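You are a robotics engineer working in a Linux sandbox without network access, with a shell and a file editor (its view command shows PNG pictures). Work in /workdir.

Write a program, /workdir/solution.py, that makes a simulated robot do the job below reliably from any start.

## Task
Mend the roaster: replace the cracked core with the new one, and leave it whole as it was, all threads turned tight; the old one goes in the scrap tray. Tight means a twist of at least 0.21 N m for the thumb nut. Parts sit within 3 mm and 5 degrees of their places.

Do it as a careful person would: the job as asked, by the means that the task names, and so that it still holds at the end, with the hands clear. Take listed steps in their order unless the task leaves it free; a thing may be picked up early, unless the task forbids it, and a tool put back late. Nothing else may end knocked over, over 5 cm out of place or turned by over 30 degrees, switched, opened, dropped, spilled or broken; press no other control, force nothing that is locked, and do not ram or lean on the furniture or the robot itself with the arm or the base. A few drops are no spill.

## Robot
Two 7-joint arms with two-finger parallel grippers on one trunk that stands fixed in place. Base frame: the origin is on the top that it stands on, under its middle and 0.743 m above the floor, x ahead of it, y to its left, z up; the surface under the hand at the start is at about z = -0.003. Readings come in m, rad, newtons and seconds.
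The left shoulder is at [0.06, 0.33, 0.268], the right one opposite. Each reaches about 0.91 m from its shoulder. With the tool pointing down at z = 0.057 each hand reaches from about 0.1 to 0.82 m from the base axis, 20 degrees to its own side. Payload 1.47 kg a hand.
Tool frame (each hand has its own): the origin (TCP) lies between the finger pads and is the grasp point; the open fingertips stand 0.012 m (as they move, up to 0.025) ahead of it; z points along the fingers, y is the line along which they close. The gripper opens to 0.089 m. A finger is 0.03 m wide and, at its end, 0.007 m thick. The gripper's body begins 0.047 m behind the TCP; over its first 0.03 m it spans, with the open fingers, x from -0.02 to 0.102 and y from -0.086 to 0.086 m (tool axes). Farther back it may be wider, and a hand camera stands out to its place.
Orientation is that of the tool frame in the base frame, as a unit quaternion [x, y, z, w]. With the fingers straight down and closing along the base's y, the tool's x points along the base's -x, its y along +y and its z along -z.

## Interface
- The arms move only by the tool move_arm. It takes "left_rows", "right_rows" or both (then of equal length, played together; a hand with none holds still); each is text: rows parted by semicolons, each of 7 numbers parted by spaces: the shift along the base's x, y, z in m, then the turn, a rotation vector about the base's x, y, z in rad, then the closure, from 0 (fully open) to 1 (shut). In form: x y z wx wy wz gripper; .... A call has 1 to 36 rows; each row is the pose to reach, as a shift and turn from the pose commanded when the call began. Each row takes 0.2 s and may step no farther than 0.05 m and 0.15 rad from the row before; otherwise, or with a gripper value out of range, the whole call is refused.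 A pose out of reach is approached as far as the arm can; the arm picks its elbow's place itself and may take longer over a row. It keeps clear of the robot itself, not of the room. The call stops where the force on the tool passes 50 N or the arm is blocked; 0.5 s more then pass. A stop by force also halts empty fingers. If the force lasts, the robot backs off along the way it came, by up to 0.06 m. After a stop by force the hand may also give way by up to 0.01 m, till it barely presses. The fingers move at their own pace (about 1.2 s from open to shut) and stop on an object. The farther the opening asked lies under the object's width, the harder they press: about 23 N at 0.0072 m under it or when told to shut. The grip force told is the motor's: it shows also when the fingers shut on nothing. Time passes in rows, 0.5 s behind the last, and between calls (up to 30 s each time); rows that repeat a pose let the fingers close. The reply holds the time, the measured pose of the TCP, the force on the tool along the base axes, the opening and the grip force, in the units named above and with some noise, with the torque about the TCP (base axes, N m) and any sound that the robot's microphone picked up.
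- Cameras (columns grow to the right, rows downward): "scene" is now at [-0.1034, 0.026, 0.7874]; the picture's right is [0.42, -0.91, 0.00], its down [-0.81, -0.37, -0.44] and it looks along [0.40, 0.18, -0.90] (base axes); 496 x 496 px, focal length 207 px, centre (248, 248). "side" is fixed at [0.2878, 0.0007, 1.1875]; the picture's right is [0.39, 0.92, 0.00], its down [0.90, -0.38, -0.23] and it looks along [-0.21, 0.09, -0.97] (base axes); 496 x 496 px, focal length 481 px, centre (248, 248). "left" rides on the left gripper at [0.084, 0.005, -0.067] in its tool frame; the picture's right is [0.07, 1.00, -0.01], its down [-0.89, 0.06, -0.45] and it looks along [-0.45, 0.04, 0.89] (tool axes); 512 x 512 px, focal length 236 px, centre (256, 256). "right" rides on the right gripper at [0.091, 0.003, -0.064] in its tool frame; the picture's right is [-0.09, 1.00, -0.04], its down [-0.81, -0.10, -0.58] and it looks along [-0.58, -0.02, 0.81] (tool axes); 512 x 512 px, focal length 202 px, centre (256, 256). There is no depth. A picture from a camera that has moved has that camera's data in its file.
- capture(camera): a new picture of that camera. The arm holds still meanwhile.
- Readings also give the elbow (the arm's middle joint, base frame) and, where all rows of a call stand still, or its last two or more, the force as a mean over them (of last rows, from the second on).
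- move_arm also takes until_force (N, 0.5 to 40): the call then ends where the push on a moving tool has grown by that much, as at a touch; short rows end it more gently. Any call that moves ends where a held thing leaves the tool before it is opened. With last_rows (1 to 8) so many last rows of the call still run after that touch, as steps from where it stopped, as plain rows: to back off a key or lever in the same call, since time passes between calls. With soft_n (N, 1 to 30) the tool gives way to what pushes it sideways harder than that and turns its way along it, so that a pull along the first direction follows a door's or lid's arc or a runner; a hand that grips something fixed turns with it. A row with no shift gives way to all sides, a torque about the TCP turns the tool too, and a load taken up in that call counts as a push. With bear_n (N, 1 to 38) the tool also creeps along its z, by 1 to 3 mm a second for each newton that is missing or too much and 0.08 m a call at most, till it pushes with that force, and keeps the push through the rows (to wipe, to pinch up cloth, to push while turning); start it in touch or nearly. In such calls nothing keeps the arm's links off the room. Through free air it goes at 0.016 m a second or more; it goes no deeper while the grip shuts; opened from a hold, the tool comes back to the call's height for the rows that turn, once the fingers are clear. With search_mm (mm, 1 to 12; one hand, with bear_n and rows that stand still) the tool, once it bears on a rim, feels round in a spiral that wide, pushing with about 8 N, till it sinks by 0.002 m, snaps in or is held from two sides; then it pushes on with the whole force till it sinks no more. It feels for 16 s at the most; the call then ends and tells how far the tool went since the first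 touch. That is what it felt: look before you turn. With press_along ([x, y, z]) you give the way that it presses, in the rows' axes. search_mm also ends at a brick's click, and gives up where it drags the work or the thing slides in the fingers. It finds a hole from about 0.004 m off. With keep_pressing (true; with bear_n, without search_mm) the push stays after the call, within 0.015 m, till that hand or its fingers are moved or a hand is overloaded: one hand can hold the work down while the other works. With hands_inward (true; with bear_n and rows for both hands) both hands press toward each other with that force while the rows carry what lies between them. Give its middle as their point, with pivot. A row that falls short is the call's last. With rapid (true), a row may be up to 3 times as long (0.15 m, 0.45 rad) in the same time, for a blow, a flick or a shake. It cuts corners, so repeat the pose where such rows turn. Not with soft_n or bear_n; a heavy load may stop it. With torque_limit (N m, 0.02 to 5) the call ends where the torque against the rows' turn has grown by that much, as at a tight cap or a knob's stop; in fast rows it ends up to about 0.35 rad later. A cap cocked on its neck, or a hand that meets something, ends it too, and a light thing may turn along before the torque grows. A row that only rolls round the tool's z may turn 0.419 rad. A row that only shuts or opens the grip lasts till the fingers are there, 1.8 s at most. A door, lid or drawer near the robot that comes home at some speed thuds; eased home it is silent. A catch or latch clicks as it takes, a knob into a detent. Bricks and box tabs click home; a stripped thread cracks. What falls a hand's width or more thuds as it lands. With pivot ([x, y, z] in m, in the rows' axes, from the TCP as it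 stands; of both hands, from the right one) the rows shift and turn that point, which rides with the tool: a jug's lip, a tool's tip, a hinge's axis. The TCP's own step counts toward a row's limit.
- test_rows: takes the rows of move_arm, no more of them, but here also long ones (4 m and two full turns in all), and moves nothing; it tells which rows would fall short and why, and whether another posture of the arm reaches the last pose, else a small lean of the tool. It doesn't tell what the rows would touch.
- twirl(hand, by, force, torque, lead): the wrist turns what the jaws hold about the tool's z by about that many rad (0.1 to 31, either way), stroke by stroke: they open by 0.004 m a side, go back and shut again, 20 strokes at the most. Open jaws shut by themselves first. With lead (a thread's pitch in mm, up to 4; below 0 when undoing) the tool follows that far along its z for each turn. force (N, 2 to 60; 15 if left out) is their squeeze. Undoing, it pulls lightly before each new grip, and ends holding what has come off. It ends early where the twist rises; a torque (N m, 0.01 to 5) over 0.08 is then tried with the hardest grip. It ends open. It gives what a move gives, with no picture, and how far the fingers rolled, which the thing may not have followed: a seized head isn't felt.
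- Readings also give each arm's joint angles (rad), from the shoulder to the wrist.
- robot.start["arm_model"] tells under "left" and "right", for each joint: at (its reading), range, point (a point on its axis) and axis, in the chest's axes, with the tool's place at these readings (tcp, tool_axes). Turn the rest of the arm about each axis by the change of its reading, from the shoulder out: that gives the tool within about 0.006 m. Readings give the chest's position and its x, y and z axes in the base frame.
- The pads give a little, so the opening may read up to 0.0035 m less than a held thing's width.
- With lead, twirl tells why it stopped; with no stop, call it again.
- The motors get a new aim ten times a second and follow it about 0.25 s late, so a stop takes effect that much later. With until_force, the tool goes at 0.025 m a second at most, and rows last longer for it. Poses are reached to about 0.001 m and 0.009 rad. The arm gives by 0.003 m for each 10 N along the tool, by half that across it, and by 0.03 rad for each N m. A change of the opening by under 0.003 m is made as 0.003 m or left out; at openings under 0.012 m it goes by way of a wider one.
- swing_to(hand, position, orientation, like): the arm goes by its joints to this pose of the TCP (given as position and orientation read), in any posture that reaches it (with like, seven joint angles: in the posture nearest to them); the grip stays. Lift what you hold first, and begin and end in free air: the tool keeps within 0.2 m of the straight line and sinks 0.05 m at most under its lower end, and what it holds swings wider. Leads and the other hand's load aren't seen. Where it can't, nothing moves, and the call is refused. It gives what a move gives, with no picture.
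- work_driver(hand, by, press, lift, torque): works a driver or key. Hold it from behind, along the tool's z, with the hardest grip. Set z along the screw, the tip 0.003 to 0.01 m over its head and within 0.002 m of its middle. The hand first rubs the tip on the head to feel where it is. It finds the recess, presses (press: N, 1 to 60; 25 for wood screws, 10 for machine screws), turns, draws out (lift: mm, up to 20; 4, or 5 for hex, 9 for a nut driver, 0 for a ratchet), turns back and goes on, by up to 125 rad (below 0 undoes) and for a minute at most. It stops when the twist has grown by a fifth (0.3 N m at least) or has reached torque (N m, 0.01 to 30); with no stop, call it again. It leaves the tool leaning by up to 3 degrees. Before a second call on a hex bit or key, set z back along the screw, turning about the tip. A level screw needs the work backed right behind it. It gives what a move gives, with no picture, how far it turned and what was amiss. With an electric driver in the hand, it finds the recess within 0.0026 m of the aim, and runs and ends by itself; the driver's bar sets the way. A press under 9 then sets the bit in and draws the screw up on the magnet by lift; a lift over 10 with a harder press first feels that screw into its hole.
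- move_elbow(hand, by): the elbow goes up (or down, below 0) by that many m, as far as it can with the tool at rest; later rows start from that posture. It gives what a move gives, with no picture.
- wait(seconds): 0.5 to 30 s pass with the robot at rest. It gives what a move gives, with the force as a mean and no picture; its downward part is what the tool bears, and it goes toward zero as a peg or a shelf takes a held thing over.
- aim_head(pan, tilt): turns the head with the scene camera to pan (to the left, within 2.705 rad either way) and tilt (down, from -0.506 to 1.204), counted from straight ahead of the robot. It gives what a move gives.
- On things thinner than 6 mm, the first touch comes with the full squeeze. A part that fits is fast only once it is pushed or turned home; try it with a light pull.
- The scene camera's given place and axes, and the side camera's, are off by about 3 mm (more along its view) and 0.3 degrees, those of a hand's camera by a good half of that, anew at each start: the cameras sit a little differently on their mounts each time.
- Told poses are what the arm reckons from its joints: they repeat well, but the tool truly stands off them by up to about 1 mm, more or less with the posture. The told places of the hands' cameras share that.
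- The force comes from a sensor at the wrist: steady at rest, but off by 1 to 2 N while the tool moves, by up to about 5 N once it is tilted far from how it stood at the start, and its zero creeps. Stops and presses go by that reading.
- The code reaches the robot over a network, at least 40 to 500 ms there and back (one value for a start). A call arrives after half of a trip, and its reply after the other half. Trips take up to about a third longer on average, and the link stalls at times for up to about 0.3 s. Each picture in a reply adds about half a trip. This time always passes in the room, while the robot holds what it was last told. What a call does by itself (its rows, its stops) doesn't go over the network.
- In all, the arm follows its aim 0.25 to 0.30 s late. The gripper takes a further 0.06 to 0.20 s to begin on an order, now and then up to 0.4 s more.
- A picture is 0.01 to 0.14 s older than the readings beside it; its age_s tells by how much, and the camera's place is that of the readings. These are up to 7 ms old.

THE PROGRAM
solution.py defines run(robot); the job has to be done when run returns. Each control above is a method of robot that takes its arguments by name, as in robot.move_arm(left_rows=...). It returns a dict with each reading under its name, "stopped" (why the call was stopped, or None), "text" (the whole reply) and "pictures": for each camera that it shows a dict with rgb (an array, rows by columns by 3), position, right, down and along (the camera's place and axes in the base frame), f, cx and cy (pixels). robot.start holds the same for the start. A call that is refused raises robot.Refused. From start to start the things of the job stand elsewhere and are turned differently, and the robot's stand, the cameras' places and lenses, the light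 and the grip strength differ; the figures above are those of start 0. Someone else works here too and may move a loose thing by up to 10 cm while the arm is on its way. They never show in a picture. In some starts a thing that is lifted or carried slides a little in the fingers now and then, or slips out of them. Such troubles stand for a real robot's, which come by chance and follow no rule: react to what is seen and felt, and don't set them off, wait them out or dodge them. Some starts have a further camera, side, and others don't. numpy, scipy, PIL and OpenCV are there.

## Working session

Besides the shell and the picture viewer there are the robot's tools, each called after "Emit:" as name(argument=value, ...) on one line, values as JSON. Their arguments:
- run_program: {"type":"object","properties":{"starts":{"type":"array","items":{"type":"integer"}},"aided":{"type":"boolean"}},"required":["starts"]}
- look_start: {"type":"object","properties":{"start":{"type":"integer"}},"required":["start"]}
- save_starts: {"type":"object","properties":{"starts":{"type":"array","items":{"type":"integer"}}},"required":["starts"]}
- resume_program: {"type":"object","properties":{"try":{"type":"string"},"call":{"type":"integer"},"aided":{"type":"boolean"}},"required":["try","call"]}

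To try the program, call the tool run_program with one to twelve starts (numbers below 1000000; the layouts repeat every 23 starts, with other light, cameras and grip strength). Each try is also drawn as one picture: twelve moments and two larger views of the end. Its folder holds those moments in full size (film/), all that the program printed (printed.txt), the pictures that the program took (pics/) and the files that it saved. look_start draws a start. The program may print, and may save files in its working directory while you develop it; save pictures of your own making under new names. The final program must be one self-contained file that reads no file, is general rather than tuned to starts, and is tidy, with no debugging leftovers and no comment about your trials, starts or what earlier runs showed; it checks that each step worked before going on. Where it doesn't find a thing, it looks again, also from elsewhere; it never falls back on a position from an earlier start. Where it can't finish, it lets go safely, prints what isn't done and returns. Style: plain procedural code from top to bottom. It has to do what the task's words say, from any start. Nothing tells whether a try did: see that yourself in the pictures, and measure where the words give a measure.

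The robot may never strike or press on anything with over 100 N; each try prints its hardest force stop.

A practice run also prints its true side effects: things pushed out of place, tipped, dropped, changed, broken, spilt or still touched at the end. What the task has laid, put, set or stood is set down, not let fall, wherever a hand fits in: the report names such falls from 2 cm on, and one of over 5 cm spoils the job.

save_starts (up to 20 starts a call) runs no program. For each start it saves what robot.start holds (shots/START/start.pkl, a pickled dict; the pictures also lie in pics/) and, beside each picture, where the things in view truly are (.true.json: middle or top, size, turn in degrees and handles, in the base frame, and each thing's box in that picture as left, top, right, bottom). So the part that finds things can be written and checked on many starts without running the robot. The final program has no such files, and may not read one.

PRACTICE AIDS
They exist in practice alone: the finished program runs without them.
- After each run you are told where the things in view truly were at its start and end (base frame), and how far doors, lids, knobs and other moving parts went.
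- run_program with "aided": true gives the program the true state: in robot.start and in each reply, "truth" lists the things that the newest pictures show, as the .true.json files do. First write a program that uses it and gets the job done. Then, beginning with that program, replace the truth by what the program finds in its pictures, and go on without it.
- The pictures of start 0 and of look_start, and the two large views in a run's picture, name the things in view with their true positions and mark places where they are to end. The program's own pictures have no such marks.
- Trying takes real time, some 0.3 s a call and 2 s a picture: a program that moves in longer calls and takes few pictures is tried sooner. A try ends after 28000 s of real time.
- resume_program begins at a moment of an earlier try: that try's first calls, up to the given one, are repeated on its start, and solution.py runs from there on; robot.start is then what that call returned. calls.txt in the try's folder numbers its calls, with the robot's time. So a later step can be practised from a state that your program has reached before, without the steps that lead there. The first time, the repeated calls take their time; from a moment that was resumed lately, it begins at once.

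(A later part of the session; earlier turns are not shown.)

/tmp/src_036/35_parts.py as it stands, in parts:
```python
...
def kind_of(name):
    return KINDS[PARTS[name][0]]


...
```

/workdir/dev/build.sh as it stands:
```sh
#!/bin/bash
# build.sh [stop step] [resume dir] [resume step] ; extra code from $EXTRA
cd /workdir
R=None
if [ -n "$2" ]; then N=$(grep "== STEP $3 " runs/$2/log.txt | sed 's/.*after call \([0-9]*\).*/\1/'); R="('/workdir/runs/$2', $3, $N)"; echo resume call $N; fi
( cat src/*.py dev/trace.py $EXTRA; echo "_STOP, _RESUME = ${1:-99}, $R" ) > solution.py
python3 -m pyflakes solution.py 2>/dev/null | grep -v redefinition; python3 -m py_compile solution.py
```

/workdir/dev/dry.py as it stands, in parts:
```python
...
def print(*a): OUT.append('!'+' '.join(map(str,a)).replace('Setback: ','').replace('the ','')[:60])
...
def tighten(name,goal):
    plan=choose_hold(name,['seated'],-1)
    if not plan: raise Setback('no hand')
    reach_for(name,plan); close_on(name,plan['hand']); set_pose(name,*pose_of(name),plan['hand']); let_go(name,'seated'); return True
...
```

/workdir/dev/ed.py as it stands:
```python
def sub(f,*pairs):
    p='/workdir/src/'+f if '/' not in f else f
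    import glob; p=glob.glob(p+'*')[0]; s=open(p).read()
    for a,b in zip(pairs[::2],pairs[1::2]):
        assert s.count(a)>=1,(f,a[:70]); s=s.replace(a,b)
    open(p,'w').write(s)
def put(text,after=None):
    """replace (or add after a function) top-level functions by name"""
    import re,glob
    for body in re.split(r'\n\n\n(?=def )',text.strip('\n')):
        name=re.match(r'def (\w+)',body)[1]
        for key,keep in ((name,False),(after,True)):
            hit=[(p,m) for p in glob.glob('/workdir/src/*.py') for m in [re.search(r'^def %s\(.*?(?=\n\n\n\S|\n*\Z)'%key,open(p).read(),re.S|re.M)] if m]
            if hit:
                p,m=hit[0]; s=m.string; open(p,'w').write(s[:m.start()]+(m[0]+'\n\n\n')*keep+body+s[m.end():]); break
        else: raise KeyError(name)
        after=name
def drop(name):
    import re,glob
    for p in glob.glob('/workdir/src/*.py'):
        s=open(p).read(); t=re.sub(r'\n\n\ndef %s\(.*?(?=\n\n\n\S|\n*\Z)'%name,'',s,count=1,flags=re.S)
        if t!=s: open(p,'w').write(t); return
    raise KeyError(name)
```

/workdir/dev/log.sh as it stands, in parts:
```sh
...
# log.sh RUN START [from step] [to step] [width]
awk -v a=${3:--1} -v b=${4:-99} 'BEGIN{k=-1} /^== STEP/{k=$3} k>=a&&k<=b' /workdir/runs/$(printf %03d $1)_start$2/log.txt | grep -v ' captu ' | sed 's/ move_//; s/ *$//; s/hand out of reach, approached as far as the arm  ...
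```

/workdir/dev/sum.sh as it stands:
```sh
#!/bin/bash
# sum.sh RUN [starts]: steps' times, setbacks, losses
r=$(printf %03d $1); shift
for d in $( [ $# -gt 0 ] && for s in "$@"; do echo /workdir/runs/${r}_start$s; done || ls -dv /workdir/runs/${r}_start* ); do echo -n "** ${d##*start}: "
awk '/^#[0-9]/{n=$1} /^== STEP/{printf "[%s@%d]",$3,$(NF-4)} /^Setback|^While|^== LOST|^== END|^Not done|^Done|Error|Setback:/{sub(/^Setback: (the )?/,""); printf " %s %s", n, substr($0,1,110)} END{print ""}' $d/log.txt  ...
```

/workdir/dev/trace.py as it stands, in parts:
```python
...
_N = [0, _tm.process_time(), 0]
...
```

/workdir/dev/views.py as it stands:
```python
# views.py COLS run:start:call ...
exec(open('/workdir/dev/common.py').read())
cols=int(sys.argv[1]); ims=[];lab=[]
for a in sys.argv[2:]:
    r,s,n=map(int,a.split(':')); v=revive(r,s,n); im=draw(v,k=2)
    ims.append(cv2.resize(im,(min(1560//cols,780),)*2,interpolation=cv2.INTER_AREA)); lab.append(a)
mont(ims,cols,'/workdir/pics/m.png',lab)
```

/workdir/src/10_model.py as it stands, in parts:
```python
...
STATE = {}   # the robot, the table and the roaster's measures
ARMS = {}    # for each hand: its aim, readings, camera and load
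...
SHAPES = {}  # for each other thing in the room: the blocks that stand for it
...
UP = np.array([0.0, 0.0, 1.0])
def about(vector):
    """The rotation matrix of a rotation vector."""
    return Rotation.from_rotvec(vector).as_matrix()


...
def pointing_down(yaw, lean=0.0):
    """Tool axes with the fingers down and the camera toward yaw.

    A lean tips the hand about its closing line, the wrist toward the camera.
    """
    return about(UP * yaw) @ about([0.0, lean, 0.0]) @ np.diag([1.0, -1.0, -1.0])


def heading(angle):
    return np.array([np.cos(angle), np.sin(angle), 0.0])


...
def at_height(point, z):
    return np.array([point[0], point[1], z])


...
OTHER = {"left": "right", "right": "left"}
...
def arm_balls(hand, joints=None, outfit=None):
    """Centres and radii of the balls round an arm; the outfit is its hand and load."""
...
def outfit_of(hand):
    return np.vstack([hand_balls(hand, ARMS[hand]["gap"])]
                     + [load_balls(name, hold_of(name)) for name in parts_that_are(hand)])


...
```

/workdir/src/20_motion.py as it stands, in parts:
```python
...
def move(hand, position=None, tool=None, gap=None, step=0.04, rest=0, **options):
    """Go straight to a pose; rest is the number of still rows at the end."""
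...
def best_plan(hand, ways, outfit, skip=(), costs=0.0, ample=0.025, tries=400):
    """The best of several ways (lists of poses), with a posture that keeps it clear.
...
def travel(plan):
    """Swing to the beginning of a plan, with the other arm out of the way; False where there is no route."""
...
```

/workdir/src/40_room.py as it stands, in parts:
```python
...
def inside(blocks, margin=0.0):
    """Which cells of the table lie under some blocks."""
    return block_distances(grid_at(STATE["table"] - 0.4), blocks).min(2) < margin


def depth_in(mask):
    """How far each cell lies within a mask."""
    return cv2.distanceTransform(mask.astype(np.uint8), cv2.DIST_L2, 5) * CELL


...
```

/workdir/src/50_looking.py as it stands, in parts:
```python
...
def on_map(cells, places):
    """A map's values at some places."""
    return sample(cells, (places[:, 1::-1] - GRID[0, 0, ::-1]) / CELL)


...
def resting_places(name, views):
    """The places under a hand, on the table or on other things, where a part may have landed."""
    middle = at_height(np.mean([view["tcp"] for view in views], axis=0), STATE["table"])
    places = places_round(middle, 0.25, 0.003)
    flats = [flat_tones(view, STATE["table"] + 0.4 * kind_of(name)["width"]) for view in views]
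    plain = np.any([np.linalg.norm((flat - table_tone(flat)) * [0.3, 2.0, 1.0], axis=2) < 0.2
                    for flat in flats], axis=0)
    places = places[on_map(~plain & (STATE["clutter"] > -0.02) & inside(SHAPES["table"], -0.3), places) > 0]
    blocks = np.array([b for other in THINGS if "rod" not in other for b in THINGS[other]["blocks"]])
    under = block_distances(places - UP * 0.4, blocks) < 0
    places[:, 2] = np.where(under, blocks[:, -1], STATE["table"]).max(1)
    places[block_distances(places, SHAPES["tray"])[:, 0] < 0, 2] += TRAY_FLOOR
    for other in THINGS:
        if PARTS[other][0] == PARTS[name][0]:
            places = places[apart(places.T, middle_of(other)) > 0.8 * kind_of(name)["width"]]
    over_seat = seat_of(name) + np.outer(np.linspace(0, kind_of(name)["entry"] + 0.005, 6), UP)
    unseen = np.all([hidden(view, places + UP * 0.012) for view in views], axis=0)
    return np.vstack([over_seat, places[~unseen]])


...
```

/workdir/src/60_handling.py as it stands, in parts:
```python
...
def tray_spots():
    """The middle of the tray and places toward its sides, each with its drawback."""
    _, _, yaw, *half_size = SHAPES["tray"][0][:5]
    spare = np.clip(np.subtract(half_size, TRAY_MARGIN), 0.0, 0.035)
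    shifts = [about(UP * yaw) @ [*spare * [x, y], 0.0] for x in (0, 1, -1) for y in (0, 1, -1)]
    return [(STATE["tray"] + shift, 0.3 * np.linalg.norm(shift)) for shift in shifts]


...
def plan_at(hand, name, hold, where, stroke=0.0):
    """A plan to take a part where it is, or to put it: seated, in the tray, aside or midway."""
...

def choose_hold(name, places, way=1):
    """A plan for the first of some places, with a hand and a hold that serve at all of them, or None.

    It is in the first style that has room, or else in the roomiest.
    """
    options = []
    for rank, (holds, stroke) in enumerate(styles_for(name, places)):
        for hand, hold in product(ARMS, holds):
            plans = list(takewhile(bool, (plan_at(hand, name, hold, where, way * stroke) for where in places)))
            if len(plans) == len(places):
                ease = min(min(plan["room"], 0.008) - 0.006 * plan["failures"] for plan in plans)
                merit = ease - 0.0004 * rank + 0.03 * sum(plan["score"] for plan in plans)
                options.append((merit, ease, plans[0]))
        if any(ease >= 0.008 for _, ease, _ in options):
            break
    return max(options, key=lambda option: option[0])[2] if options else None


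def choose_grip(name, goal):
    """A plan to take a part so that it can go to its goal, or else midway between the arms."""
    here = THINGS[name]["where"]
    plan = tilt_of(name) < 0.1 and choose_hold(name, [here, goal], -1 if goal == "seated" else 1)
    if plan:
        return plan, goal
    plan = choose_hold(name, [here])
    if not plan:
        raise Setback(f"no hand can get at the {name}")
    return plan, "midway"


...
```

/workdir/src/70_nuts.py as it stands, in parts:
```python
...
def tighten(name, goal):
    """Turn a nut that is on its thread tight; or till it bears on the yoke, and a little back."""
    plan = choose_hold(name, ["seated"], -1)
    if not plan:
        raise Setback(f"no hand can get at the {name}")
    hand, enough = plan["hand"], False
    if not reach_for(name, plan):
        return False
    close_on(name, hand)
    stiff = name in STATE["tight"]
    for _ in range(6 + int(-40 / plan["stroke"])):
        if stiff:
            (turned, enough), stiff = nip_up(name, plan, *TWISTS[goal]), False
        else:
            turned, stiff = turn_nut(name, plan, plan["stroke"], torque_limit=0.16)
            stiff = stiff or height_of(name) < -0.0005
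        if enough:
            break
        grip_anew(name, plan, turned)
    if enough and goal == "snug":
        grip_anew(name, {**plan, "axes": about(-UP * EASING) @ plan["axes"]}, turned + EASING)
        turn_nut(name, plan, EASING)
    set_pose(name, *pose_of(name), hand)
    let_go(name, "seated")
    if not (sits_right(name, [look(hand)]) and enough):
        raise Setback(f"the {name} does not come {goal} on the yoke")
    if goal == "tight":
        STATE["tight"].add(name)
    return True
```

Emit:
run_program(starts=[24,29,31,26,33,34,35,37], aided=true)

```text
start 24: the program ran to its end; ended at 1019 s after 621 calls; force stops 0; side effects: none; picture: runs/039_start24/film.png
truly, at the start (base frame, m): roaster base middle [0.039, 0.17, 0.079], turned 88.0 degrees; new core middle [0.091, -0.233, 0.051], turned 100.0 degrees; roaster jacket middle [0.034, 0.17, 0.097], turned 88.0 degrees; clamp yoke middle [0.034, 0.17, 0.149], turned 88.0 degrees; roaster lid middle [0.034, 0.17, 0.184], turned 88.0 degrees; thumb nut middle [0.032, 0.101, 0.162], turned 88.0 degrees; thumb nut middle [0.036, 0.239, 0.162], turned 88.0 degrees
truly, at the end (base frame, m): roaster base middle [0.04, 0.17, 0.079], turned 87.0 degrees; new core middle [0.034, 0.171, 0.079], turned -31.0 degrees; roaster jacket middle [0.034, 0.17, 0.097], turned 132.0 degrees; clamp yoke middle [0.034, 0.17, 0.149], turned 87.0 degrees; roaster lid middle [0.035, 0.17, 0.184], turned 92.0 degrees; thumb nut middle [0.15, -0.024, 0.0], turned 134.0 degrees; thumb nut middle [0.038, 0.24, 0.167], turned 89.0 degrees; cracked core middle [0.033, 0.491, 0.055], turned -119.0 degrees; scrap tray top [0.032, 0.492, -0.003], turned 96.0 degrees; leaflet middle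 [-0.229, 0.099, 0.129], turned 100.0 degrees; scrap tray middle [0.032, 0.492, 0.008], turned 96.0 degrees

start 29: the program ran to its end; ended at 960 s after 540 calls; force stops 0; side effects: none; picture: runs/039_start29/film.png
truly, at the start (base frame, m): roaster base middle [0.189, 0.13, 0.079], turned -83.0 degrees; new core middle [0.179, 0.522, 0.051], turned -91.0 degrees; roaster jacket middle [0.195, 0.131, 0.098], turned -83.0 degrees; clamp yoke middle [0.195, 0.131, 0.151], turned -83.0 degrees; roaster lid middle [0.195, 0.131, 0.186], turned -83.0 degrees; thumb nut middle [0.186, 0.201, 0.163], turned -83.0 degrees; thumb nut middle [0.204, 0.061, 0.163], turned -83.0 degrees; scrap tray top [0.178, -0.165, -0.005], turned -98.0 degrees; leaflet middle [0.51, 0.136, 0.125], turned -102.0 degrees
truly, at the end (base frame, m): roaster base middle [0.189, 0.13, 0.079], turned -82.0 degrees; new core middle [0.195, 0.131, 0.079], turned -150.0 degrees; roaster jacket middle [0.193, 0.131, 0.098], turned -102.0 degrees; clamp yoke middle [0.194, 0.131, 0.151], turned -82.0 degrees; roaster lid middle [0.193, 0.132, 0.186], turned -127.0 degrees; thumb nut middle [0.355, 0.245, -0.001], turned 179.0 degrees; thumb nut middle [0.204, 0.061, 0.17], turned -158.0 degrees; cracked core middle [0.18, -0.166, 0.055], turned 99.0 degrees; scrap tray top [0.178, -0.165, -0.005], turned -98.0 degrees; scrap tray middle [0.178, -0.165, 0.006], turned -98.0 degrees; leaflet middle [0.51, 0.136, 0.125], turned -102.0 degrees

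start 31: the program ran to its end; ended at 1114 s after 603 calls; force stops 0; side effects: none; picture: runs/039_start31/film.png
truly, at the start (base frame, m): roaster base middle [0.173, 0.16, 0.082], turned -99.0 degrees; new core middle [0.273, 0.468, 0.054], turned -72.0 degrees; roaster jacket middle [0.179, 0.159, 0.101], turned -99.0 degrees; clamp yoke middle [0.179, 0.159, 0.155], turned -99.0 degrees; roaster lid middle [0.179, 0.159, 0.191], turned -99.0 degrees; thumb nut middle [0.19, 0.23, 0.168], turned -99.0 degrees; thumb nut middle [0.168, 0.089, 0.168], turned -99.0 degrees; scrap tray top [0.134, -0.18, -0.003], turned -117.0 degrees; leaflet middle [0.39, 0.016, 0.126], turned -100.0 degrees; wire basket middle [0.611, 0.508, 0.057], turned -86.0 degrees
truly, at the end (base frame, m): roaster base middle [0.173, 0.16, 0.082], turned -99.0 degrees; roaster jacket middle [0.178, 0.159, 0.101], turned -56.0 degrees; clamp yoke middle [0.179, 0.16, 0.155], turned 81.0 degrees; roaster lid middle [0.179, 0.16, 0.191], turned -9.0 degrees; thumb nut middle [0.19, 0.23, 0.174], turned 37.0 degrees; thumb nut middle [0.195, -0.02, 0.001], turned 139.0 degrees; cracked core middle [0.155, -0.188, 0.058], turned -102.0 degrees; scrap tray top [0.134, -0.18, -0.003], turned -117.0 degrees; leaflet middle [0.39, 0.016, 0.126], turned -100.0 degrees

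start 26: the program ran to its end; ended at 719 s after 447 calls; force stops 0; side effects: none; picture: runs/039_start26/film.png
truly, at the start (base frame, m): roaster base middle [0.187, -0.129, 0.091], turned -65.0 degrees; new core middle [0.052, 0.123, 0.061], turned -75.0 degrees; roaster jacket middle [0.193, -0.127, 0.111], turned -65.0 degrees; clamp yoke middle [0.193, -0.127, 0.167], turned -65.0 degrees; roaster lid middle [0.193, -0.127, 0.205], turned -65.0 degrees; thumb nut middle [0.16, -0.059, 0.181], turned -65.0 degrees; thumb nut middle [0.225, -0.194, 0.181], turned -65.0 degrees; scrap tray top [0.157, -0.508, 0.001], turned -80.0 degrees; leaflet middle [0.451, -0.252, 0.122], turned -97.0 degrees; wire basket middle [0.492, 0.238, 0.061], turned -105.0 degrees
truly, at the end (base frame, m): roaster base middle [0.187, -0.129, 0.091], turned -65.0 degrees; new core middle [0.193, -0.127, 0.091], turned -117.0 degrees; roaster jacket middle [0.192, -0.127, 0.111], turned -64.0 degrees; clamp yoke middle [0.192, -0.127, 0.167], turned -65.0 degrees; roaster lid middle [0.193, -0.127, 0.205], turned -42.0 degrees; thumb nut middle [0.24, 0.015, 0.005], turned 125.0 degrees; thumb nut middle [0.225, -0.195, 0.188], turned 165.0 degrees; cracked core middle [0.159, -0.51, 0.064], turned -44.0 degrees; scrap tray top [0.157, -0.508, 0.001], turned -80.0 degrees; leaflet middle [0.451, -0.252, 0.122], turned -97.0 degrees; scrap tray middle [0.157, -0.508, 0.011], turned -80.0 degrees

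start 33: the program ran to its end; ended at 672 s after 447 calls; force stops 0; side effects: none; picture: runs/039_start33/film.png
truly, at the start (base frame, m): roaster base middle [0.224, 0.136, 0.093], turned -75.0 degrees; new core middle [0.177, 0.573, 0.063], turned -95.0 degrees; roaster jacket middle [0.23, 0.138, 0.113], turned -75.0 degrees; clamp yoke middle [0.23, 0.138, 0.169], turned -75.0 degrees; roaster lid middle [0.23, 0.138, 0.207], turned -75.0 degrees; thumb nut middle [0.211, 0.211, 0.183], turned -75.0 degrees; thumb nut middle [0.249, 0.065, 0.183], turned -75.0 degrees; scrap tray top [0.174, -0.168, 0.003], turned -109.0 degrees; leaflet middle [0.502, 0.209, 0.122], turned -104.0 degrees
truly, at the end (base frame, m): roaster base middle [0.224, 0.136, 0.093], turned -75.0 degrees; new core middle [0.229, 0.138, 0.093], turned -169.0 degrees; roaster jacket middle [0.23, 0.137, 0.113], turned -78.0 degrees; clamp yoke middle [0.231, 0.138, 0.169], turned -75.0 degrees; roaster lid middle [0.23, 0.138, 0.207], turned -76.0 degrees; thumb nut middle [0.34, 0.289, 0.007], turned 118.0 degrees; thumb nut middle [0.249, 0.065, 0.19], turned 144.0 degrees; cracked core middle [0.177, -0.172, 0.067], turned -119.0 degrees; scrap tray top [0.174, -0.168, 0.003], turned -109.0 degrees; leaflet middle [0.502, 0.209, 0.122], turned -104.0 degrees; scrap tray middle [0.174, -0.168, 0.015], turned -109.0 degrees

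start 34: the program ran to its end; ended at 893 s after 497 calls; force stops 0; side effects: none; picture: runs/039_start34/film.png
truly, at the start (base frame, m): roaster base middle [0.168, -0.117, 0.087], turned -81.0 degrees; new core middle [0.02, 0.17, 0.056], turned -105.0 degrees; roaster jacket middle [0.174, -0.116, 0.108], turned -81.0 degrees; clamp yoke middle [0.174, -0.116, 0.165], turned -81.0 degrees; roaster lid middle [0.174, -0.116, 0.203], turned -81.0 degrees; thumb nut middle [0.162, -0.04, 0.179], turned -81.0 degrees; thumb nut middle [0.186, -0.192, 0.179], turned -81.0 degrees; scrap tray top [0.083, -0.517, -0.005], turned -91.0 degrees; leaflet middle [0.451, -0.188, 0.131], turned -102.0 degrees
truly, at the end (base frame, m): roaster base middle [0.168, -0.117, 0.087], turned -81.0 degrees; new core middle [0.174, -0.116, 0.087], turned -112.0 degrees; roaster jacket middle [0.173, -0.116, 0.108], turned 32.0 degrees; clamp yoke middle [0.174, -0.116, 0.165], turned -81.0 degrees; roaster lid middle [0.173, -0.117, 0.203], turned -80.0 degrees; thumb nut middle [0.344, 0.09, 0.0], turned -159.0 degrees; thumb nut middle [0.186, -0.192, 0.186], turned 58.0 degrees; cracked core middle [0.113, -0.538, 0.06], turned -46.0 degrees; scrap tray top [0.083, -0.517, -0.005], turned -91.0 degrees; leaflet middle [0.451, -0.188, 0.131], turned -102.0 degrees

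start 35: the program ran to its end; ended at 642 s after 412 calls; force stops 0; side effects: none; picture: runs/039_start35/film.png
truly, at the start (base frame, m): roaster base middle [0.201, -0.105, 0.093], turned -60.0 degrees; new core middle [0.092, 0.145, 0.061], turned -135.0 degrees; roaster jacket middle [0.206, -0.102, 0.114], turned -60.0 degrees; clamp yoke middle [0.206, -0.102, 0.174], turned -60.0 degrees; roaster lid middle [0.206, -0.102, 0.214], turned -60.0 degrees; thumb nut middle [0.167, -0.033, 0.188], turned -60.0 degrees; thumb nut middle [0.246, -0.171, 0.188], turned -60.0 degrees; leaflet middle [0.484, -0.097, 0.131], turned -85.0 degrees
truly, at the end (base frame, m): roaster base middle [0.201, -0.105, 0.093], turned -60.0 degrees; new core middle [0.206, -0.103, 0.093], turned -128.0 degrees; roaster jacket middle [0.207, -0.101, 0.114], turned -15.0 degrees; clamp yoke middle [0.207, -0.102, 0.174], turned -61.0 degrees; roaster lid middle [0.207, -0.101, 0.214], turned -128.0 degrees; thumb nut middle [0.19, 0.076, 0.002], turned -119.0 degrees; thumb nut middle [0.246, -0.172, 0.194], turned -81.0 degrees; cracked core middle [0.173, -0.498, 0.065], turned 69.0 degrees; scrap tray top [0.14, -0.494, -0.002], turned -91.0 degrees; leaflet middle [0.484, -0.097, 0.131], turned -85.0 degrees

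start 37: the program ran to its end; ended at 824 s after 426 calls; force stops 0; side effects: none; picture: runs/039_start37/film.png
truly, at the start (base frame, m): roaster base middle [0.227, -0.127, 0.093], turned -65.0 degrees; new core middle [0.114, 0.192, 0.062], turned -125.0 degrees; roaster jacket middle [0.232, -0.125, 0.113], turned -65.0 degrees; clamp yoke middle [0.232, -0.125, 0.17], turned -65.0 degrees; roaster lid middle [0.232, -0.125, 0.208], turned -65.0 degrees; thumb nut middle [0.2, -0.056, 0.184], turned -65.0 degrees; thumb nut middle [0.265, -0.193, 0.184], turned -65.0 degrees; scrap tray top [0.18, -0.532, 0.002], turned -72.0 degrees; leaflet middle [0.483, -0.16, 0.13], turned -95.0 degrees
truly, at the end (base frame, m): roaster base middle [0.227, -0.127, 0.093], turned -65.0 degrees; new core middle [0.233, -0.124, 0.093], turned -138.0 degrees; roaster jacket middle [0.233, -0.125, 0.113], turned 9.0 degrees; clamp yoke middle [0.233, -0.124, 0.17], turned -64.0 degrees; roaster lid middle [0.232, -0.124, 0.208], turned -42.0 degrees; thumb nut middle [0.149, 0.024, 0.006], turned -131.0 degrees; thumb nut middle [0.265, -0.193, 0.19], turned 53.0 degrees; cracked core middle [0.182, -0.53, 0.066], turned -75.0 degrees; leaflet middle [0.483, -0.16, 0.13], turned -95.0 degrees; scrap tray middle [0.18, -0.532, 0.013], turned -72.0 degrees
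```

```bash
cd /workdir && W=1300 dev/sum.sh 39 | sed 's/\(\[[0-9]*@[0-9]*\]\)\+\(\[[0-9]*@[0-9]*\]\)/\2/g'
```

```text
** 24: [0@40] #25 right arm falls short. #233 right arm falls short. #234 While drawing back, the right arm falls short. #235 While drawing back, the right arm falls short. #236 While drawing back, the right arm falls short. #237 While drawing back, the right arm falls short. #238 While drawing back, the right arm falls short. #239 While drawing back, the right arm falls short. #240 While drawing back, the right arm falls short. #241 While drawing back, the right arm falls short.[10@872] #541 right arm falls short. #562 right arm finds no clear route with the first nut. #580 first nut does not take to its thread. #582 right arm finds no clear route to the first nut. #585 right arm falls short. #586 right arm falls short. #586 right arm finds no clear route to the first nut. #587 right arm falls short. #588 left arm falls short. #589 left arm falls short. #590 left arm falls short. #591 left arm falls short. #592 left arm falls short. #593 left arm falls short. #594 left arm falls short. #595 left arm falls short. #596 right arm falls short. #597 right arm falls short. #598 right arm falls short. #599 right arm falls short. #600 right arm falls short. #601 right arm falls short. #602 right arm falls short. #603 right arm fall
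** 26: [10@567] #366 first nut does not take to its thread. #375 first nut does not come off. #385 first nut does not come off. #396 first nut does not come off. #409 first nut does not come off. #419 first nut does not come off. #433 first nut does not come off. #443 first nut does not come off. #447 Not done: fit the first nut; fit the second nut; run the second nut home; tighten the first nut; tighten the s #447 == END t 718.7
** 29: [10@608] #461 first nut does not take to its thread. #470 first nut does not come off. #479 first nut does not come off. #488 first nut does not come off. #503 first nut does not come off. #512 first nut does not come off. #521 first nut does not come off. #536 first nut does not come off. #540 Not done: fit the first nut; fit the second nut; run the second nut home; tighten the first nut; tighten the s #540 == END t 960.2
** 31: [3@329] #188 left arm was stopped (left hand): the held thing left the tool; the commanded pose is now the measured one. #188 == LOST yoke [0.178,0.153,0.302] [([0.176, 0.142, 0.184], 8)][8@665] #380 right arm was stopped in row 5 (right hand): the held thing left the tool; the commanded pose is now the measu #380 == LOST yoke [0.314,0.335,0.071] [([0.31, 0.335, -0.001], 0)] #428 yoke is nowhere to be seen.[10@942] #523 first nut does not take to its thread. #533 first nut does not come off. #545 first nut does not come off. #555 first nut does not come off. #565 first nut does not come off. #577 first nut does not come off. #589 first nut does not come off. #600 first nut does not come off. #603 Not done: fit the first nut; fit the second nut; run the second nut home; tighten the first nut; tighten the s #603 == END t 1113.7
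** 33: [3@281] #180 left arm was stopped in row 9 (left hand): the held thing left the tool; the commanded pose is now the measure #180 == LOST yoke [0.231,0.138,0.188] [([0.23, 0.138, 0.169], 0)][10@545] #373 first nut does not take to its thread. #382 first nut does not come off. #392 first nut does not come off. #402 first nut does not come off. #412 first nut does not come off. #425 first nut does not come off. #434 first nut does not come off. #443 first nut does not come off. #447 Not done: fit the first nut; fit the second nut; run the second nut home; tighten the first nut; tighten the s #447 == END t 671.5
** 34: [10@703] #415 first nut does not take to its thread. #425 first nut does not come off. #435 first nut does not come off. #447 first nut does not come off. #458 first nut does not come off. #469 first nut does not come off. #481 first nut does not come off. #493 first nut does not come off. #497 Not done: fit the first nut; fit the second nut; run the second nut home; tighten the first nut; tighten the s #497 == END t 893.1
** 35: [10@494] #330 first nut does not take to its thread. #340 first nut does not come off. #351 first nut does not come off. #363 first nut does not come off. #373 first nut does not come off. #385 first nut does not come off. #396 first nut does not come off. #408 first nut does not come off. #412 Not done: fit the first nut; fit the second nut; run the second nut home; tighten the first nut; tighten the s #412 == END t 642.0
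** 37: [10@633] #343 first nut does not take to its thread. #353 first nut does not come off. #363 first nut does not come off. #376 first nut does not come off. #386 first nut does not come off. #399 first nut does not come off. #409 first nut does not come off. #422 first nut does not come off. #426 Not done: fit the first nut; fit the second nut; run the second nut home; tighten the first nut; tighten the s #426 == END t 824.0
```

```bash
cd /workdir && cat > /tmp/e.py <<'EOF'
exec(open('/workdir/dev/ed.py').read())
sub('60','def choose_hold(name, places, way=1):','def choose_hold(name, places, senses=(1, -1)):',
'''    It is in the first style that has room, or else in the roomiest.
''','''    It is in the first style that has room, or else in the roomiest. The senses
    are those in which a nut turns at these places.
''',
'''            plans = list(takewhile(bool, (plan_at(hand, name, hold, where, way * stroke) for where in places)))
''','''            plans = list(takewhile(bool, (plan_at(hand, name, hold, where, sense * stroke)
                                          for where, sense in zip(places, senses))))
''',', [here, goal], -1 if goal == "seated" else 1)',', [here, goal])')
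sub('70','["seated"], -1)','["seated"], [-1])')
sub('/workdir/dev/dry.py',"['seated'],-1)","['seated'],[-1])")
EOF
python3 /tmp/e.py; L=runs/039_start24/log.txt; f(){ awk -v a=$1 -v b=$2 '/^#[0-9]/{n=substr($1,2)+0} n>=a&&n<=b' $L | grep -v ' captu ' | sed 's/ move_//; s/hand out of reach, approached as far as the arm can/OOR/' | cut -c1-${3:-190}; }; f 20 27; echo; f 228 236;  echo; f 241 246; cat > dev/calls.sh <<'EOF'
#!/bin/bash
# calls.sh RUN START from to [width]
awk -v a=$3 -v b=$4 '/^#[0-9]/{n=substr($1,2)+0} n>=a&&n<=b' /workdir/runs/$(printf %03d $1)_start$2/log.txt | grep -v ' captu ' | sed 's/ move_//; s/hand out of reach, approached as far as the arm can/OOR/; s/ *$//' | cut -c1-${5:-170}
EOF
chmod +x dev/calls.sh
```

```text
#20 45.5 r cpu2.4 [0.3814,-0.0531,0.274] y1.91 F[0.1,0.1,-0.1] Mz0.0 g0.0381/0   
  plan right seated room 0.007 lean 0.48 stroke 1.0 [0.035,0.239,0.154]
#21 49.0 swing l [-0.2666,0.7346,0.3564] y-1.72 F[0.,-0.4,-0.4] Mz0.0 g0.0889/0 q[-1.94,0.16,-0.35,1.48,0.06,1.51,2.28] dq0.01   
#22 51.5 swing r [-0.0243,0.1877,0.2897] y-2.64 F[0.2,0.,-0.1] Mz0.0 g0.0381/0 q[0.92,0.25,0.93,1.66,-0.2,1.33,-1.77] dq0.00   
#  REFUSED swing_to was refused: it found no way there; nothing moved
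#23 53.0 swing r [0.0162,0.2155,0.2647] y-2.54 F[0.3,0.5,-0.6] Mz-0.02 g0.0381/0 q[0.86,0.24,0.97,1.79,-0.48,1.15,-1.75] dq0.00   
#  REFUSED swing_to was refused: it found no way there; nothing moved
#24 55.2 swing r [0.0279,0.2268,0.2542] y-2.46 F[0.5,0.8,-0.8] Mz-0.01 g0.0381/0 q[0.87,0.22,0.95,1.87,-0.6,1.03,-1.76] dq0.04   
#  REFUSED swing_to was refused: it found no way there; nothing moved
#25 56.6 r [0.0304,0.2318,0.2508] y-2.41 F[0.6,0.7,-1.] Mz0.0 g0.0381/0   {'right OOR': 'row 2 (row 2: the arm would meet the other arm; short by 0.007 m and 0.07 rad)'}
Setback: the right arm falls short.
  plan right seated room 0.005 lean 0.48 stroke 1.0 [0.035,0.239,0.154]
#26 61.7 swing l [0.0154,0.9611,0.2635] y-2.76 F[0.5,0.2,0.3] Mz0.0 g0.0889/0 q[-2.25,0.9,1.23,1.07,-0.83,1.64,2.25] dq0.10   
#27 63.4 swing r [0.0331,0.236,0.246] y-2.22 F[0.7,0.9,-0.9] Mz-0.01 g0.0381/0 q[0.45,0.63,1.56,1.94,-1.17,1.19,-1.66] dq0.04   

#228 378.7 r [0.0356,0.2374,0.1917] y-2.30 F[1.,0.9,-1.5] Mz0.0 g0.0337/0   
   fit first nut seated 0.91 d[0.2,-0.1,0.] err[0.4,-0.,-0.3] tilt 0/0.0
#230 380.7 r [0.0352,0.2376,0.1917] y-2.29 F[0.6,1.5,-1.3] Mz0.02 g0.0244/24   
#231 383.1 r [0.0384,0.237,0.1919] y-1.25 F[-0.9,0.2,-0.5] Mz0.01 g0.0244/24   
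#232 384.5 r [0.0385,0.2369,0.1944] y-1.25 F[0.,0.1,-0.9] Mz0.02 g0.0244/24   
#233 385.7 r [0.0383,0.2371,0.1959] y-1.25 F[0.4,0.1,-0.8] Mz0.02 g0.0244/25 err[-0.7,0.1,-0.1]t0/0.1 until=9.0  {'right OOR': 'row 2 (row 2: the arm would meet the other arm; short by 0.004
Setback: the right arm falls short.
#234 386.7 r [0.0381,0.237,0.1958] y-1.25 F[0.3,0.2,-0.9] Mz0.02 g0.0244/24 err[-0.9,-0.,-0.2]t0/0.1 until=9.0  {'right OOR': 'row 1 (row 1: the arm would meet the other arm; short by 0.005 
While drawing back, the right arm falls short.
#235 387.6 r [0.0381,0.237,0.1958] y-1.25 F[0.3,0.1,-0.9] Mz0.02 g0.0244/24 err[-0.9,-0.,-0.2]t0/0.1 until=9.0  {'right OOR': 'row 1 (row 1: the arm would meet the other arm; short by 0.005 
While drawing back, the right arm falls short.
#236 388.6 r [0.0381,0.237,0.1958] y-1.25 F[0.2,0.2,-0.8] Mz0.01 g0.0244/24 err[-0.9,-0.,-0.2]t0/0.1 until=9.0  {'right OOR': 'row 1 (row 1: the arm would meet the other arm; short by 0.005 
While drawing back, the right arm falls short.

#241 393.5 r [0.0381,0.237,0.1958] y-1.25 F[0.4,0.,-0.9] Mz0.02 g0.0244/24 err[-0.9,-0.,-0.2]t0/0.1 until=9.0  {'right OOR': 'row 1 (row 1: the arm would meet the other arm; short by 0.005 m
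While drawing back, the right arm falls short.
  plan right aside room 0.025 lean 0.48 stroke -1.0 [0.16,0.07,-0.009]
#242 395.5 swing l [-0.2621,0.8599,0.2937] y-2.29 F[-0.1,-0.5,-0.2] Mz0.0 g0.0889/0 q[-2.71,0.79,1.13,1.08,-0.69,1.63,2.21] dq0.11   
#243 400.3 swing r [0.1629,0.072,0.3033] y0.72 F[-0.2,-0.5,0.3] Mz-0.04 g0.0244/24 q[0.1,0.37,1.3,1.66,-0.04,1.76,0.73] dq0.01 err[-0.6,-1.,0.3]t0/0.1   
#244 402.0 swing r [0.1624,0.0721,0.1129] y0.72 F[-0.3,-0.8,0.2] Mz-0.03 g0.0244/24 q[0.22,0.58,1.1,1.99,-0.23,1.29,0.76] dq0.01 err[-1.2,-1.,-0.1]t0/0.3   
   fit first nut right 0.82 d[0.1,0.1,0.4] err[-0.,-0.9,0.3] tilt 0/0.3
#246 403.4 r [0.1623,0.0722,0.1133] y0.72 F[-0.5,-0.8,0.2] Mz-0.03 g0.0244/24 err[-1.1,-0.8,0.7]t0/0.3   
```

```bash
cd /workdir && dev/calls.sh 39 24 538 545 200| cut -c1-200; echo; dev/calls.sh 39 24 581 589 230 | sed 's/ F\[[^]]*\] Mz[-0-9.]*//'; dev/calls.sh 39 24 596 597 230 | sed 's/ F\[[^]]*\] Mz[-0-9.]*//'; echo; dev/calls.sh 39 31 380 450 | grep -v "swing\|plan" | cut -c1-100 | head -60
```

```text
#538 907.9 r [0.0325,0.2358,0.2193] y-2.36 F[1.,0.4,-1.7] Mz0.03 g0.0244/24 err[0.2,-0.5,0.]t1/0.9 until=3.0
   fit first nut right 0.90 d[0.1,0.,-0.] err[0.2,-0.5,-0.] tilt 1/0.9
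   fit base+ seated 0.67 d[-0.,-0.,0.1] true [0.04, 0.17] 87.0 z0.3
   fit first rod seated 0.67 d[-0.2,-0.3,0.]
#540 909.5 r [0.0334,0.2359,0.2194] y-2.36 F[1.1,0.4,-1.8] Mz0.03 g0.0244/24 err[0.2,-0.3,0.1]t1/0.8   {'right OOR': 'row 1 (row 1: the arm would meet the other arm; short by 0.003 m and 0.017 rad)'}
#541 910.5 r [0.0339,0.2358,0.2179] y-2.36 F[1.,0.3,-1.8] Mz0.03 g0.0244/24 err[-0.3,-0.4,-0.4]t1/0.8 until=3.0  {'right OOR': 'row 1 (row 1: the arm would meet the other arm; short by 0.004 m and 0.0
Setback: the right arm falls short.
#542 912.5 r [0.0332,0.236,0.2466] y-2.36 F[1.1,0.4,-1.8] Mz0.04 g0.0244/24 err[-0.,-0.2,0.3]t1/0.8 until=9.0
  plan right midway room 0.025 lean 0.48 stroke 1.0 [0.16,0.07,-0.009]
#543 917.9 swing r cpu3.3 [-0.0208,0.1652,0.2472] y2.50 F[0.5,-0.2,-0.8] Mz0.0 g0.0244/24 q[0.63,0.24,1.2,1.86,-0.24,1.2,-0.59] dq0.02 err[-2.6,1.4,8.2]t27/27.3
#544 920.2 swing r [-0.0002,0.1265,0.3203] y1.02 F[0.4,-0.4,-1.1] Mz0.0 g0.0244/24 q[0.7,-0.11,0.95,1.85,0.09,1.36,0.6] dq0.00 err[1.2,1.9,8.3]t27/27.3
#545 921.8 swing r [0.1615,0.0725,0.1134] y0.79 F[-0.4,-1.3,0.3] Mz-0.05 g0.0244/24 q[0.49,0.41,0.8,1.99,-0.07,1.28,0.56] dq0.01 err[-1.4,-0.5,0.1]t1/0.3

#581 984.2 r [0.0358,0.2369,0.1918] y-2.36 g0.0387/0
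#582 986.1 r [0.0354,0.2375,0.2219] y-2.36 g0.0387/0 until=9.0
  plan right seated room 0.007 lean 0.48 stroke -1.0 [0.037,0.239,0.155]
Setback: the right arm finds no clear route to the first nut.
  plan right seated room 0.003 lean 0.48 stroke -1.0 [0.037,0.239,0.155]
#  REFUSED swing_to was refused: it found no way there; nothing moved
#583 991.7 swing r [0.0226,0.2342,0.2177] y-1.86 g0.0387/0 q[0.44,0.54,1.43,1.98,-0.95,0.96,-2.12] dq0.02
#  REFUSED swing_to was refused: it found no way there; nothing moved
#584 993.2 swing r [0.0255,0.2358,0.2435] y-1.65 g0.0387/0 q[0.3,0.66,1.59,1.98,-0.98,0.96,-2.36] dq0.02
#  REFUSED swing_to was refused: it found no way there; nothing moved
#  REFUSED swing_to was refused: it found no way there; nothing moved
#585 994.9 r [0.0274,0.2362,0.2545] y-1.59 g0.0387/0   {'right OOR': 'row 2 (row 2: the arm would meet the other arm; short by 0.009 m and 0.052 rad)'}
Setback: the right arm falls short.
  plan right seated room 0.007 lean 0.48 stroke -1.0 [0.037,0.239,0.155]
#  REFUSED swing_to was refused: it found no way there; nothing moved
#  REFUSED swing_to was refused: it found no way there; nothing moved
#586 997.6 r [0.0276,0.2362,0.2544] y-1.59 g0.0387/0   {'right OOR': 'row 1 (row 1: the arm would meet the other arm; short by 0.003 m and 0.07 rad)'}
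Setback: the right arm falls short.
  plan right seated room 0.003 lean 0.48 stroke -1.0 [0.037,0.239,0.155]
Setback: the right arm finds no clear route to the first nut.
  plan right seated room 0.007 lean 0.48 stroke -1.0 [0.037,0.239,0.155]
#  REFUSED swing_to was refused: it found no way there; nothing moved
#  REFUSED swing_to was refused: it found no way there; nothing moved
#587 1002.8 r [0.0276,0.2362,0.2544] y-1.59 g0.0387/0   {'right OOR': 'row 1 (row 1: the arm would meet the other arm; short by 0.003 m and 0.07 rad)'}
Setback: the right arm falls short.
#588 1003.8 l [-0.0733,0.9125,0.3375] y-1.27 g0.044/0   {'left OOR': 'row 1 (row 1: the arm would meet the other arm; short by 0.035 m and 0.0 rad)'}
Setback: the left arm falls short.
#589 1004.8 l [-0.0733,0.9124,0.3375] y-1.27 g0.044/0   {'left OOR': 'row 1 (row 1: the arm would meet the other arm; short by 0.035 m and 0.0 rad)'}
Setback: the left arm falls short.
#596 1011.7 r [0.0276,0.2362,0.2544] y-1.59 g0.0387/0   {'right OOR': 'row 1 (row 1: the arm would meet the other arm; short by 0.035 m and 0.0 rad)'}
Setback: the right arm falls short.
#597 1012.7 r [0.0276,0.2362,0.2544] y-1.59 g0.0387/0   {'right OOR': 'row 1 (row 1: the arm would meet the other arm; short by 0.035 m and 0.0 rad)'}
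Setback: the right arm falls short.

#380 687.5 r [0.2542,0.3354,0.0976] y-0.00 F[0.5,0.1,0.2] Mz0.0 g0.0/19 err[4.,0.2,78.3]t0/0.1  stop
Setback: the right arm was stopped in row 5 (right hand): the held thing left the tool; the commande
== LOST yoke [0.314,0.335,0.071] [([0.31, 0.335, -0.001], 0)]
#381 689.0 r [0.2542,0.3355,0.0978] y-0.00 F[0.4,-0.1,0.1] Mz0.01 g0.014/0
#386 699.2 l [0.3728,0.3319,0.27] y-1.17 F[-0.4,0.9,0.6] Mz-0.02 g0.0888/0
   find yoke False
   fallen yoke None
#390 708.9 l [0.2515,0.2042,0.2704] y-0.79 F[0.3,0.2,0.4] Mz-0.01 g0.0888/0
   find yoke False
   fallen yoke None
#394 720.1 l [0.2794,0.5479,0.2699] y0.39 F[0.2,0.4,0.5] Mz-0.03 g0.0888/0
   find yoke False
   fallen yoke None
#398 729.6 l [0.4783,0.4045,0.27] y-0.39 F[0.,0.3,0.4] Mz-0.01 g0.0888/0
   find yoke False
   fallen yoke None
#402 738.1 l [0.1286,0.5372,0.2695] y0.39 F[0.4,0.4,0.2] Mz-0.02 g0.0888/0
   find yoke False
   fallen yoke None
#406 747.7 r [0.1817,0.0614,0.2701] y0.78 F[0.5,0.,0.1] Mz0.01 g0.014/0
   find yoke False
   fallen yoke None
#410 761.3 l [0.15,0.68,0.2707] y0.79 F[0.4,0.6,0.3] Mz-0.02 g0.0888/0
   find yoke False
   fallen yoke None
#414 768.1 l [0.4106,0.6516,0.2703] y0.39 F[0.4,0.3,0.6] Mz-0.02 g0.0888/0
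   find yoke False
   fallen yoke None
#421 782.1 r [-0.0298,0.1577,0.2703] y1.18 F[0.6,-0.1,0.2] Mz0.01 g0.014/0
   find yoke False
   fallen yoke None
#427 797.7 r [0.2494,0.3049,0.2696] y0.78 F[0.5,0.5,0.1] Mz0.0 g0.014/0
   find yoke False
   fallen yoke None
Setback: the yoke is nowhere to be seen.
#434 813.7 r [0.2496,0.3133,0.269] y1.17 F[0.8,0.2,0.1] Mz0.01 g0.014/0
   find yoke False
   fallen yoke None
#439 826.4 r [0.1653,0.1395,0.2696] y3.14 F[0.6,-0.1,0.3] Mz0.01 g0.014/0
   find yoke False
   fallen yoke None
#446 845.8 l [0.3716,0.5859,0.27] y-1.18 F[0.3,0.3,0.3] Mz-0.02 g0.0888/0
   find yoke True [0.3094,0.3359,-0.0063] err[-0.6,0.9,0.7] tilt 0/0.0
   fit yoke loose 0.81 d[-0.2,-0.2,-0.4] err[-0.7,0.7,0.3] tilt 0/0.0
   fallen yoke None  err[-0.7,0.7,0.3] tilt 0/0.0
#450 856.8 l [0.3005,0.3693,0.074] y0.79 F[0.2,0.2,0.3] Mz-0.02 g0.0888/0
```

```bash
cd /workdir && cat dev/t_meet.py; python3 dev/t_meet.py '03[69]_start*' 2>&1 | uniq -f2 | head -40 | cut -c1-200; python3 dev/views.py 3 39:31:385 39:31:387 39:31:435 >/dev/null
```

```text
exec(open('/workdir/dev/common.py').read())
import re,os
def pairs(h):
    c,r=arm_balls(h); o,ro=arm_balls(OTHER[h]); g=cdist(c[0],o[0])-r[:,None]-ro
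    k=np.dstack(np.unravel_index(np.argsort(g.ravel())[:4],g.shape))[0]
    return ' '.join(f'{i}-{j}:{g[i,j]*1000:.0f}' for i,j in k)
for f in sorted(glob.glob('/workdir/runs/'+sys.argv[1]+'/log.txt')):
    d=os.path.dirname(f); run,st=int(d.split('/')[-1][:3]),int(d.split('start')[-1]); last=None
    for l in open(f):
        m=re.match(r'#(\d+) \S+ \S+ ([lr]) (\S+).*would meet ([^;]*)',l)
        if m and os.path.exists(f'{d}/c{int(m[1])+1:03d}.pkl'):
            p=np.array(eval(m[3]))
            if last is not None and np.linalg.norm(p-last)<0.01: continue
            last=p
            try: revive(run,st,int(m[1])+1)
            except Exception as e: continue
            h={'l':'left','r':'right'}[m[2]]
            print(run,st,m[1],h,m[4],pairs(h),ARMS[h]['joints'].round(2),ARMS[OTHER[h]]['joints'].round(2))
```

View /workdir/pics/m.png

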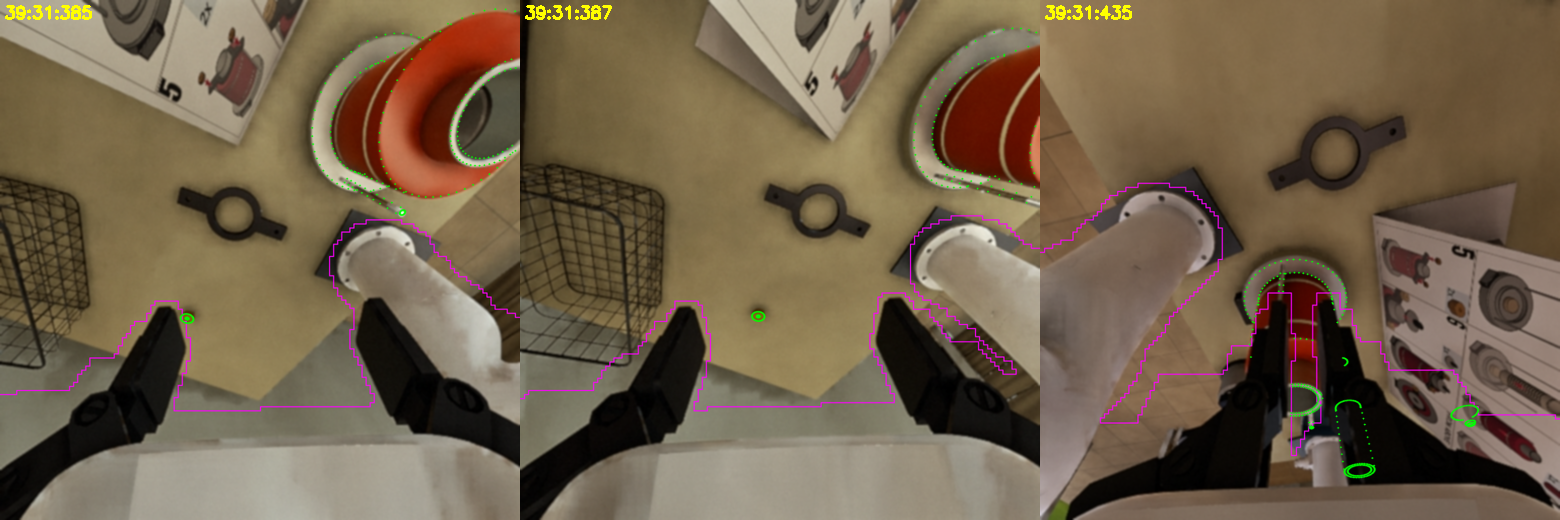

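```bash
cd /workdir && cat > /tmp/e.py <<'EOF'
exec(open('/workdir/dev/ed.py').read())
sub('50','''    places = places[on_map(~plain & (STATE["clutter"] > -0.02) & inside(SHAPES["table"], -0.3), places) > 0]
''','''    likely = (depth_in(plain) <= 1.3 * kind_of(name).get("bore", 0.0)) & (STATE["clutter"] > -0.02)
    places = places[on_map(likely & inside(SHAPES["table"], -0.3), places) > 0]
''')
sub('60','0.3 * np.linalg.norm(shift)) for shift','0.5 * np.linalg.norm(shift)) for shift')
EOF
python3 /tmp/e.py; cat > dev/x_guard.py <<'EOF'
def work(first=0):
    D=np.random.default_rng(5); out=[]
    def gaps(h):
        c,r=arm_balls(h); o,ro=arm_balls(OTHER[h]); g=cdist(c[0],o[0])-r[:,None]-ro; i,j=np.unravel_index(g.argmin(),g.shape); return g.min(),(o[0,j]-c[0,i])/np.linalg.norm(o[0,j]-c[0,i])
    h='right'
    for k in range(400):
        if _N[0]>900: break
        a=D.uniform(-2.2,-0.6); lean=D.choice([0,.22,.42,.48,.48,.48,.55]); p=at_height(ARMS['left']['shoulder'],D.uniform(.15,.27))+heading(a)*D.uniform(.1,.17)
        tool=pointing_down(a+D.uniform(-.8,.8)*(3 if lean<.3 else 1),lean)
        plan=best_plan(h,[[(p,tool)]],outfit_of(h),tries=60)
        if not plan or plan['room']<.012: continue
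        try:
            if not travel(plan): continue
            for n in range(3):
                g,d=gaps(h); d=d+D.normal(size=3)*.3*n; d*=min(g+.012,.05)/np.linalg.norm(d)
                try: r=move(h,p+d,about(UP*D.normal()*.15*n)@tool,step=.01); hit='would meet' in r['text']
                except Setback as e: hit='short' in str(e)
                out.append((hit,ARMS[h]['joints'],ARMS['left']['joints'],ARMS[h]['position'],ARMS[h]['tool'],ARMS[h]['force'])); print('SAMPLE',hit,round(gaps(h)[0],4))
                move(h,p,tool,step=.025)
        except Setback as e: print('x',e)
    _pk.dump(out,open('guard.pkl','wb')); raise SystemExit
EOF
EXTRA=dev/x_guard.py dev/build.sh
```

```text
(no output)
```

Emit:
run_program(starts=[26,45], aided=true)

```text
start 26: the program ran to its end; ended at 1496 s after 908 calls; force stops 0; side effects: none; picture: runs/040_start26/film.png
truly, at the start (base frame, m): roaster base middle [0.187, -0.129, 0.091], turned -65.0 degrees; new core middle [0.052, 0.123, 0.061], turned -75.0 degrees; roaster jacket middle [0.193, -0.127, 0.111], turned -65.0 degrees; clamp yoke middle [0.193, -0.127, 0.167], turned -65.0 degrees; roaster lid middle [0.193, -0.127, 0.205], turned -65.0 degrees; thumb nut middle [0.16, -0.059, 0.181], turned -65.0 degrees; thumb nut middle [0.225, -0.194, 0.181], turned -65.0 degrees; scrap tray top [0.157, -0.508, 0.001], turned -80.0 degrees; leaflet middle [0.451, -0.252, 0.122], turned -97.0 degrees; wire basket middle [0.492, 0.238, 0.061], turned -105.0 degrees
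truly, at the end (base frame, m): roaster base middle [0.187, -0.129, 0.091], turned -65.0 degrees; new core middle [0.052, 0.123, 0.061], turned -75.0 degrees; roaster jacket middle [0.193, -0.127, 0.111], turned -65.0 degrees; clamp yoke middle [0.193, -0.127, 0.167], turned -65.0 degrees; roaster lid middle [0.193, -0.127, 0.205], turned -65.0 degrees; thumb nut middle [0.16, -0.059, 0.181], turned -65.0 degrees; thumb nut middle [0.225, -0.194, 0.181], turned -65.0 degrees; wire basket middle [0.492, 0.238, 0.061], turned -105.0 degrees

start 45: the program ran to its end; ended at 1614 s after 915 calls; force stops 0; side effects: none; picture: runs/040_start45/film.png
truly, at the start (base frame, m): roaster base middle [0.219, -0.112, 0.087], turned -46.0 degrees; new core middle [0.146, 0.097, 0.059], turned -77.0 degrees; roaster jacket middle [0.223, -0.108, 0.106], turned -46.0 degrees; clamp yoke middle [0.223, -0.108, 0.159], turned -46.0 degrees; roaster lid middle [0.223, -0.108, 0.195], turned -46.0 degrees; thumb nut middle [0.174, -0.057, 0.172], turned -46.0 degrees; thumb nut middle [0.272, -0.159, 0.172], turned -46.0 degrees; scrap tray top [0.266, -0.541, 0.003], turned -74.0 degrees; leaflet middle [0.512, -0.207, 0.124], turned -91.0 degrees; scrap tray middle [0.266, -0.541, 0.015], turned -74.0 degrees
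truly, at the end (base frame, m): roaster base middle [0.219, -0.11, 0.087], turned -44.0 degrees; new core middle [0.146, 0.097, 0.059], turned -77.0 degrees; roaster jacket middle [0.223, -0.106, 0.106], turned -44.0 degrees; clamp yoke middle [0.223, -0.106, 0.159], turned -44.0 degrees; roaster lid middle [0.222, -0.107, 0.195], turned -45.0 degrees; thumb nut middle [0.172, -0.057, 0.172], turned -44.0 degrees; thumb nut middle [0.274, -0.155, 0.172], turned -44.0 degrees; wire basket middle [0.474, 0.312, 0.059], turned -81.0 degrees
```

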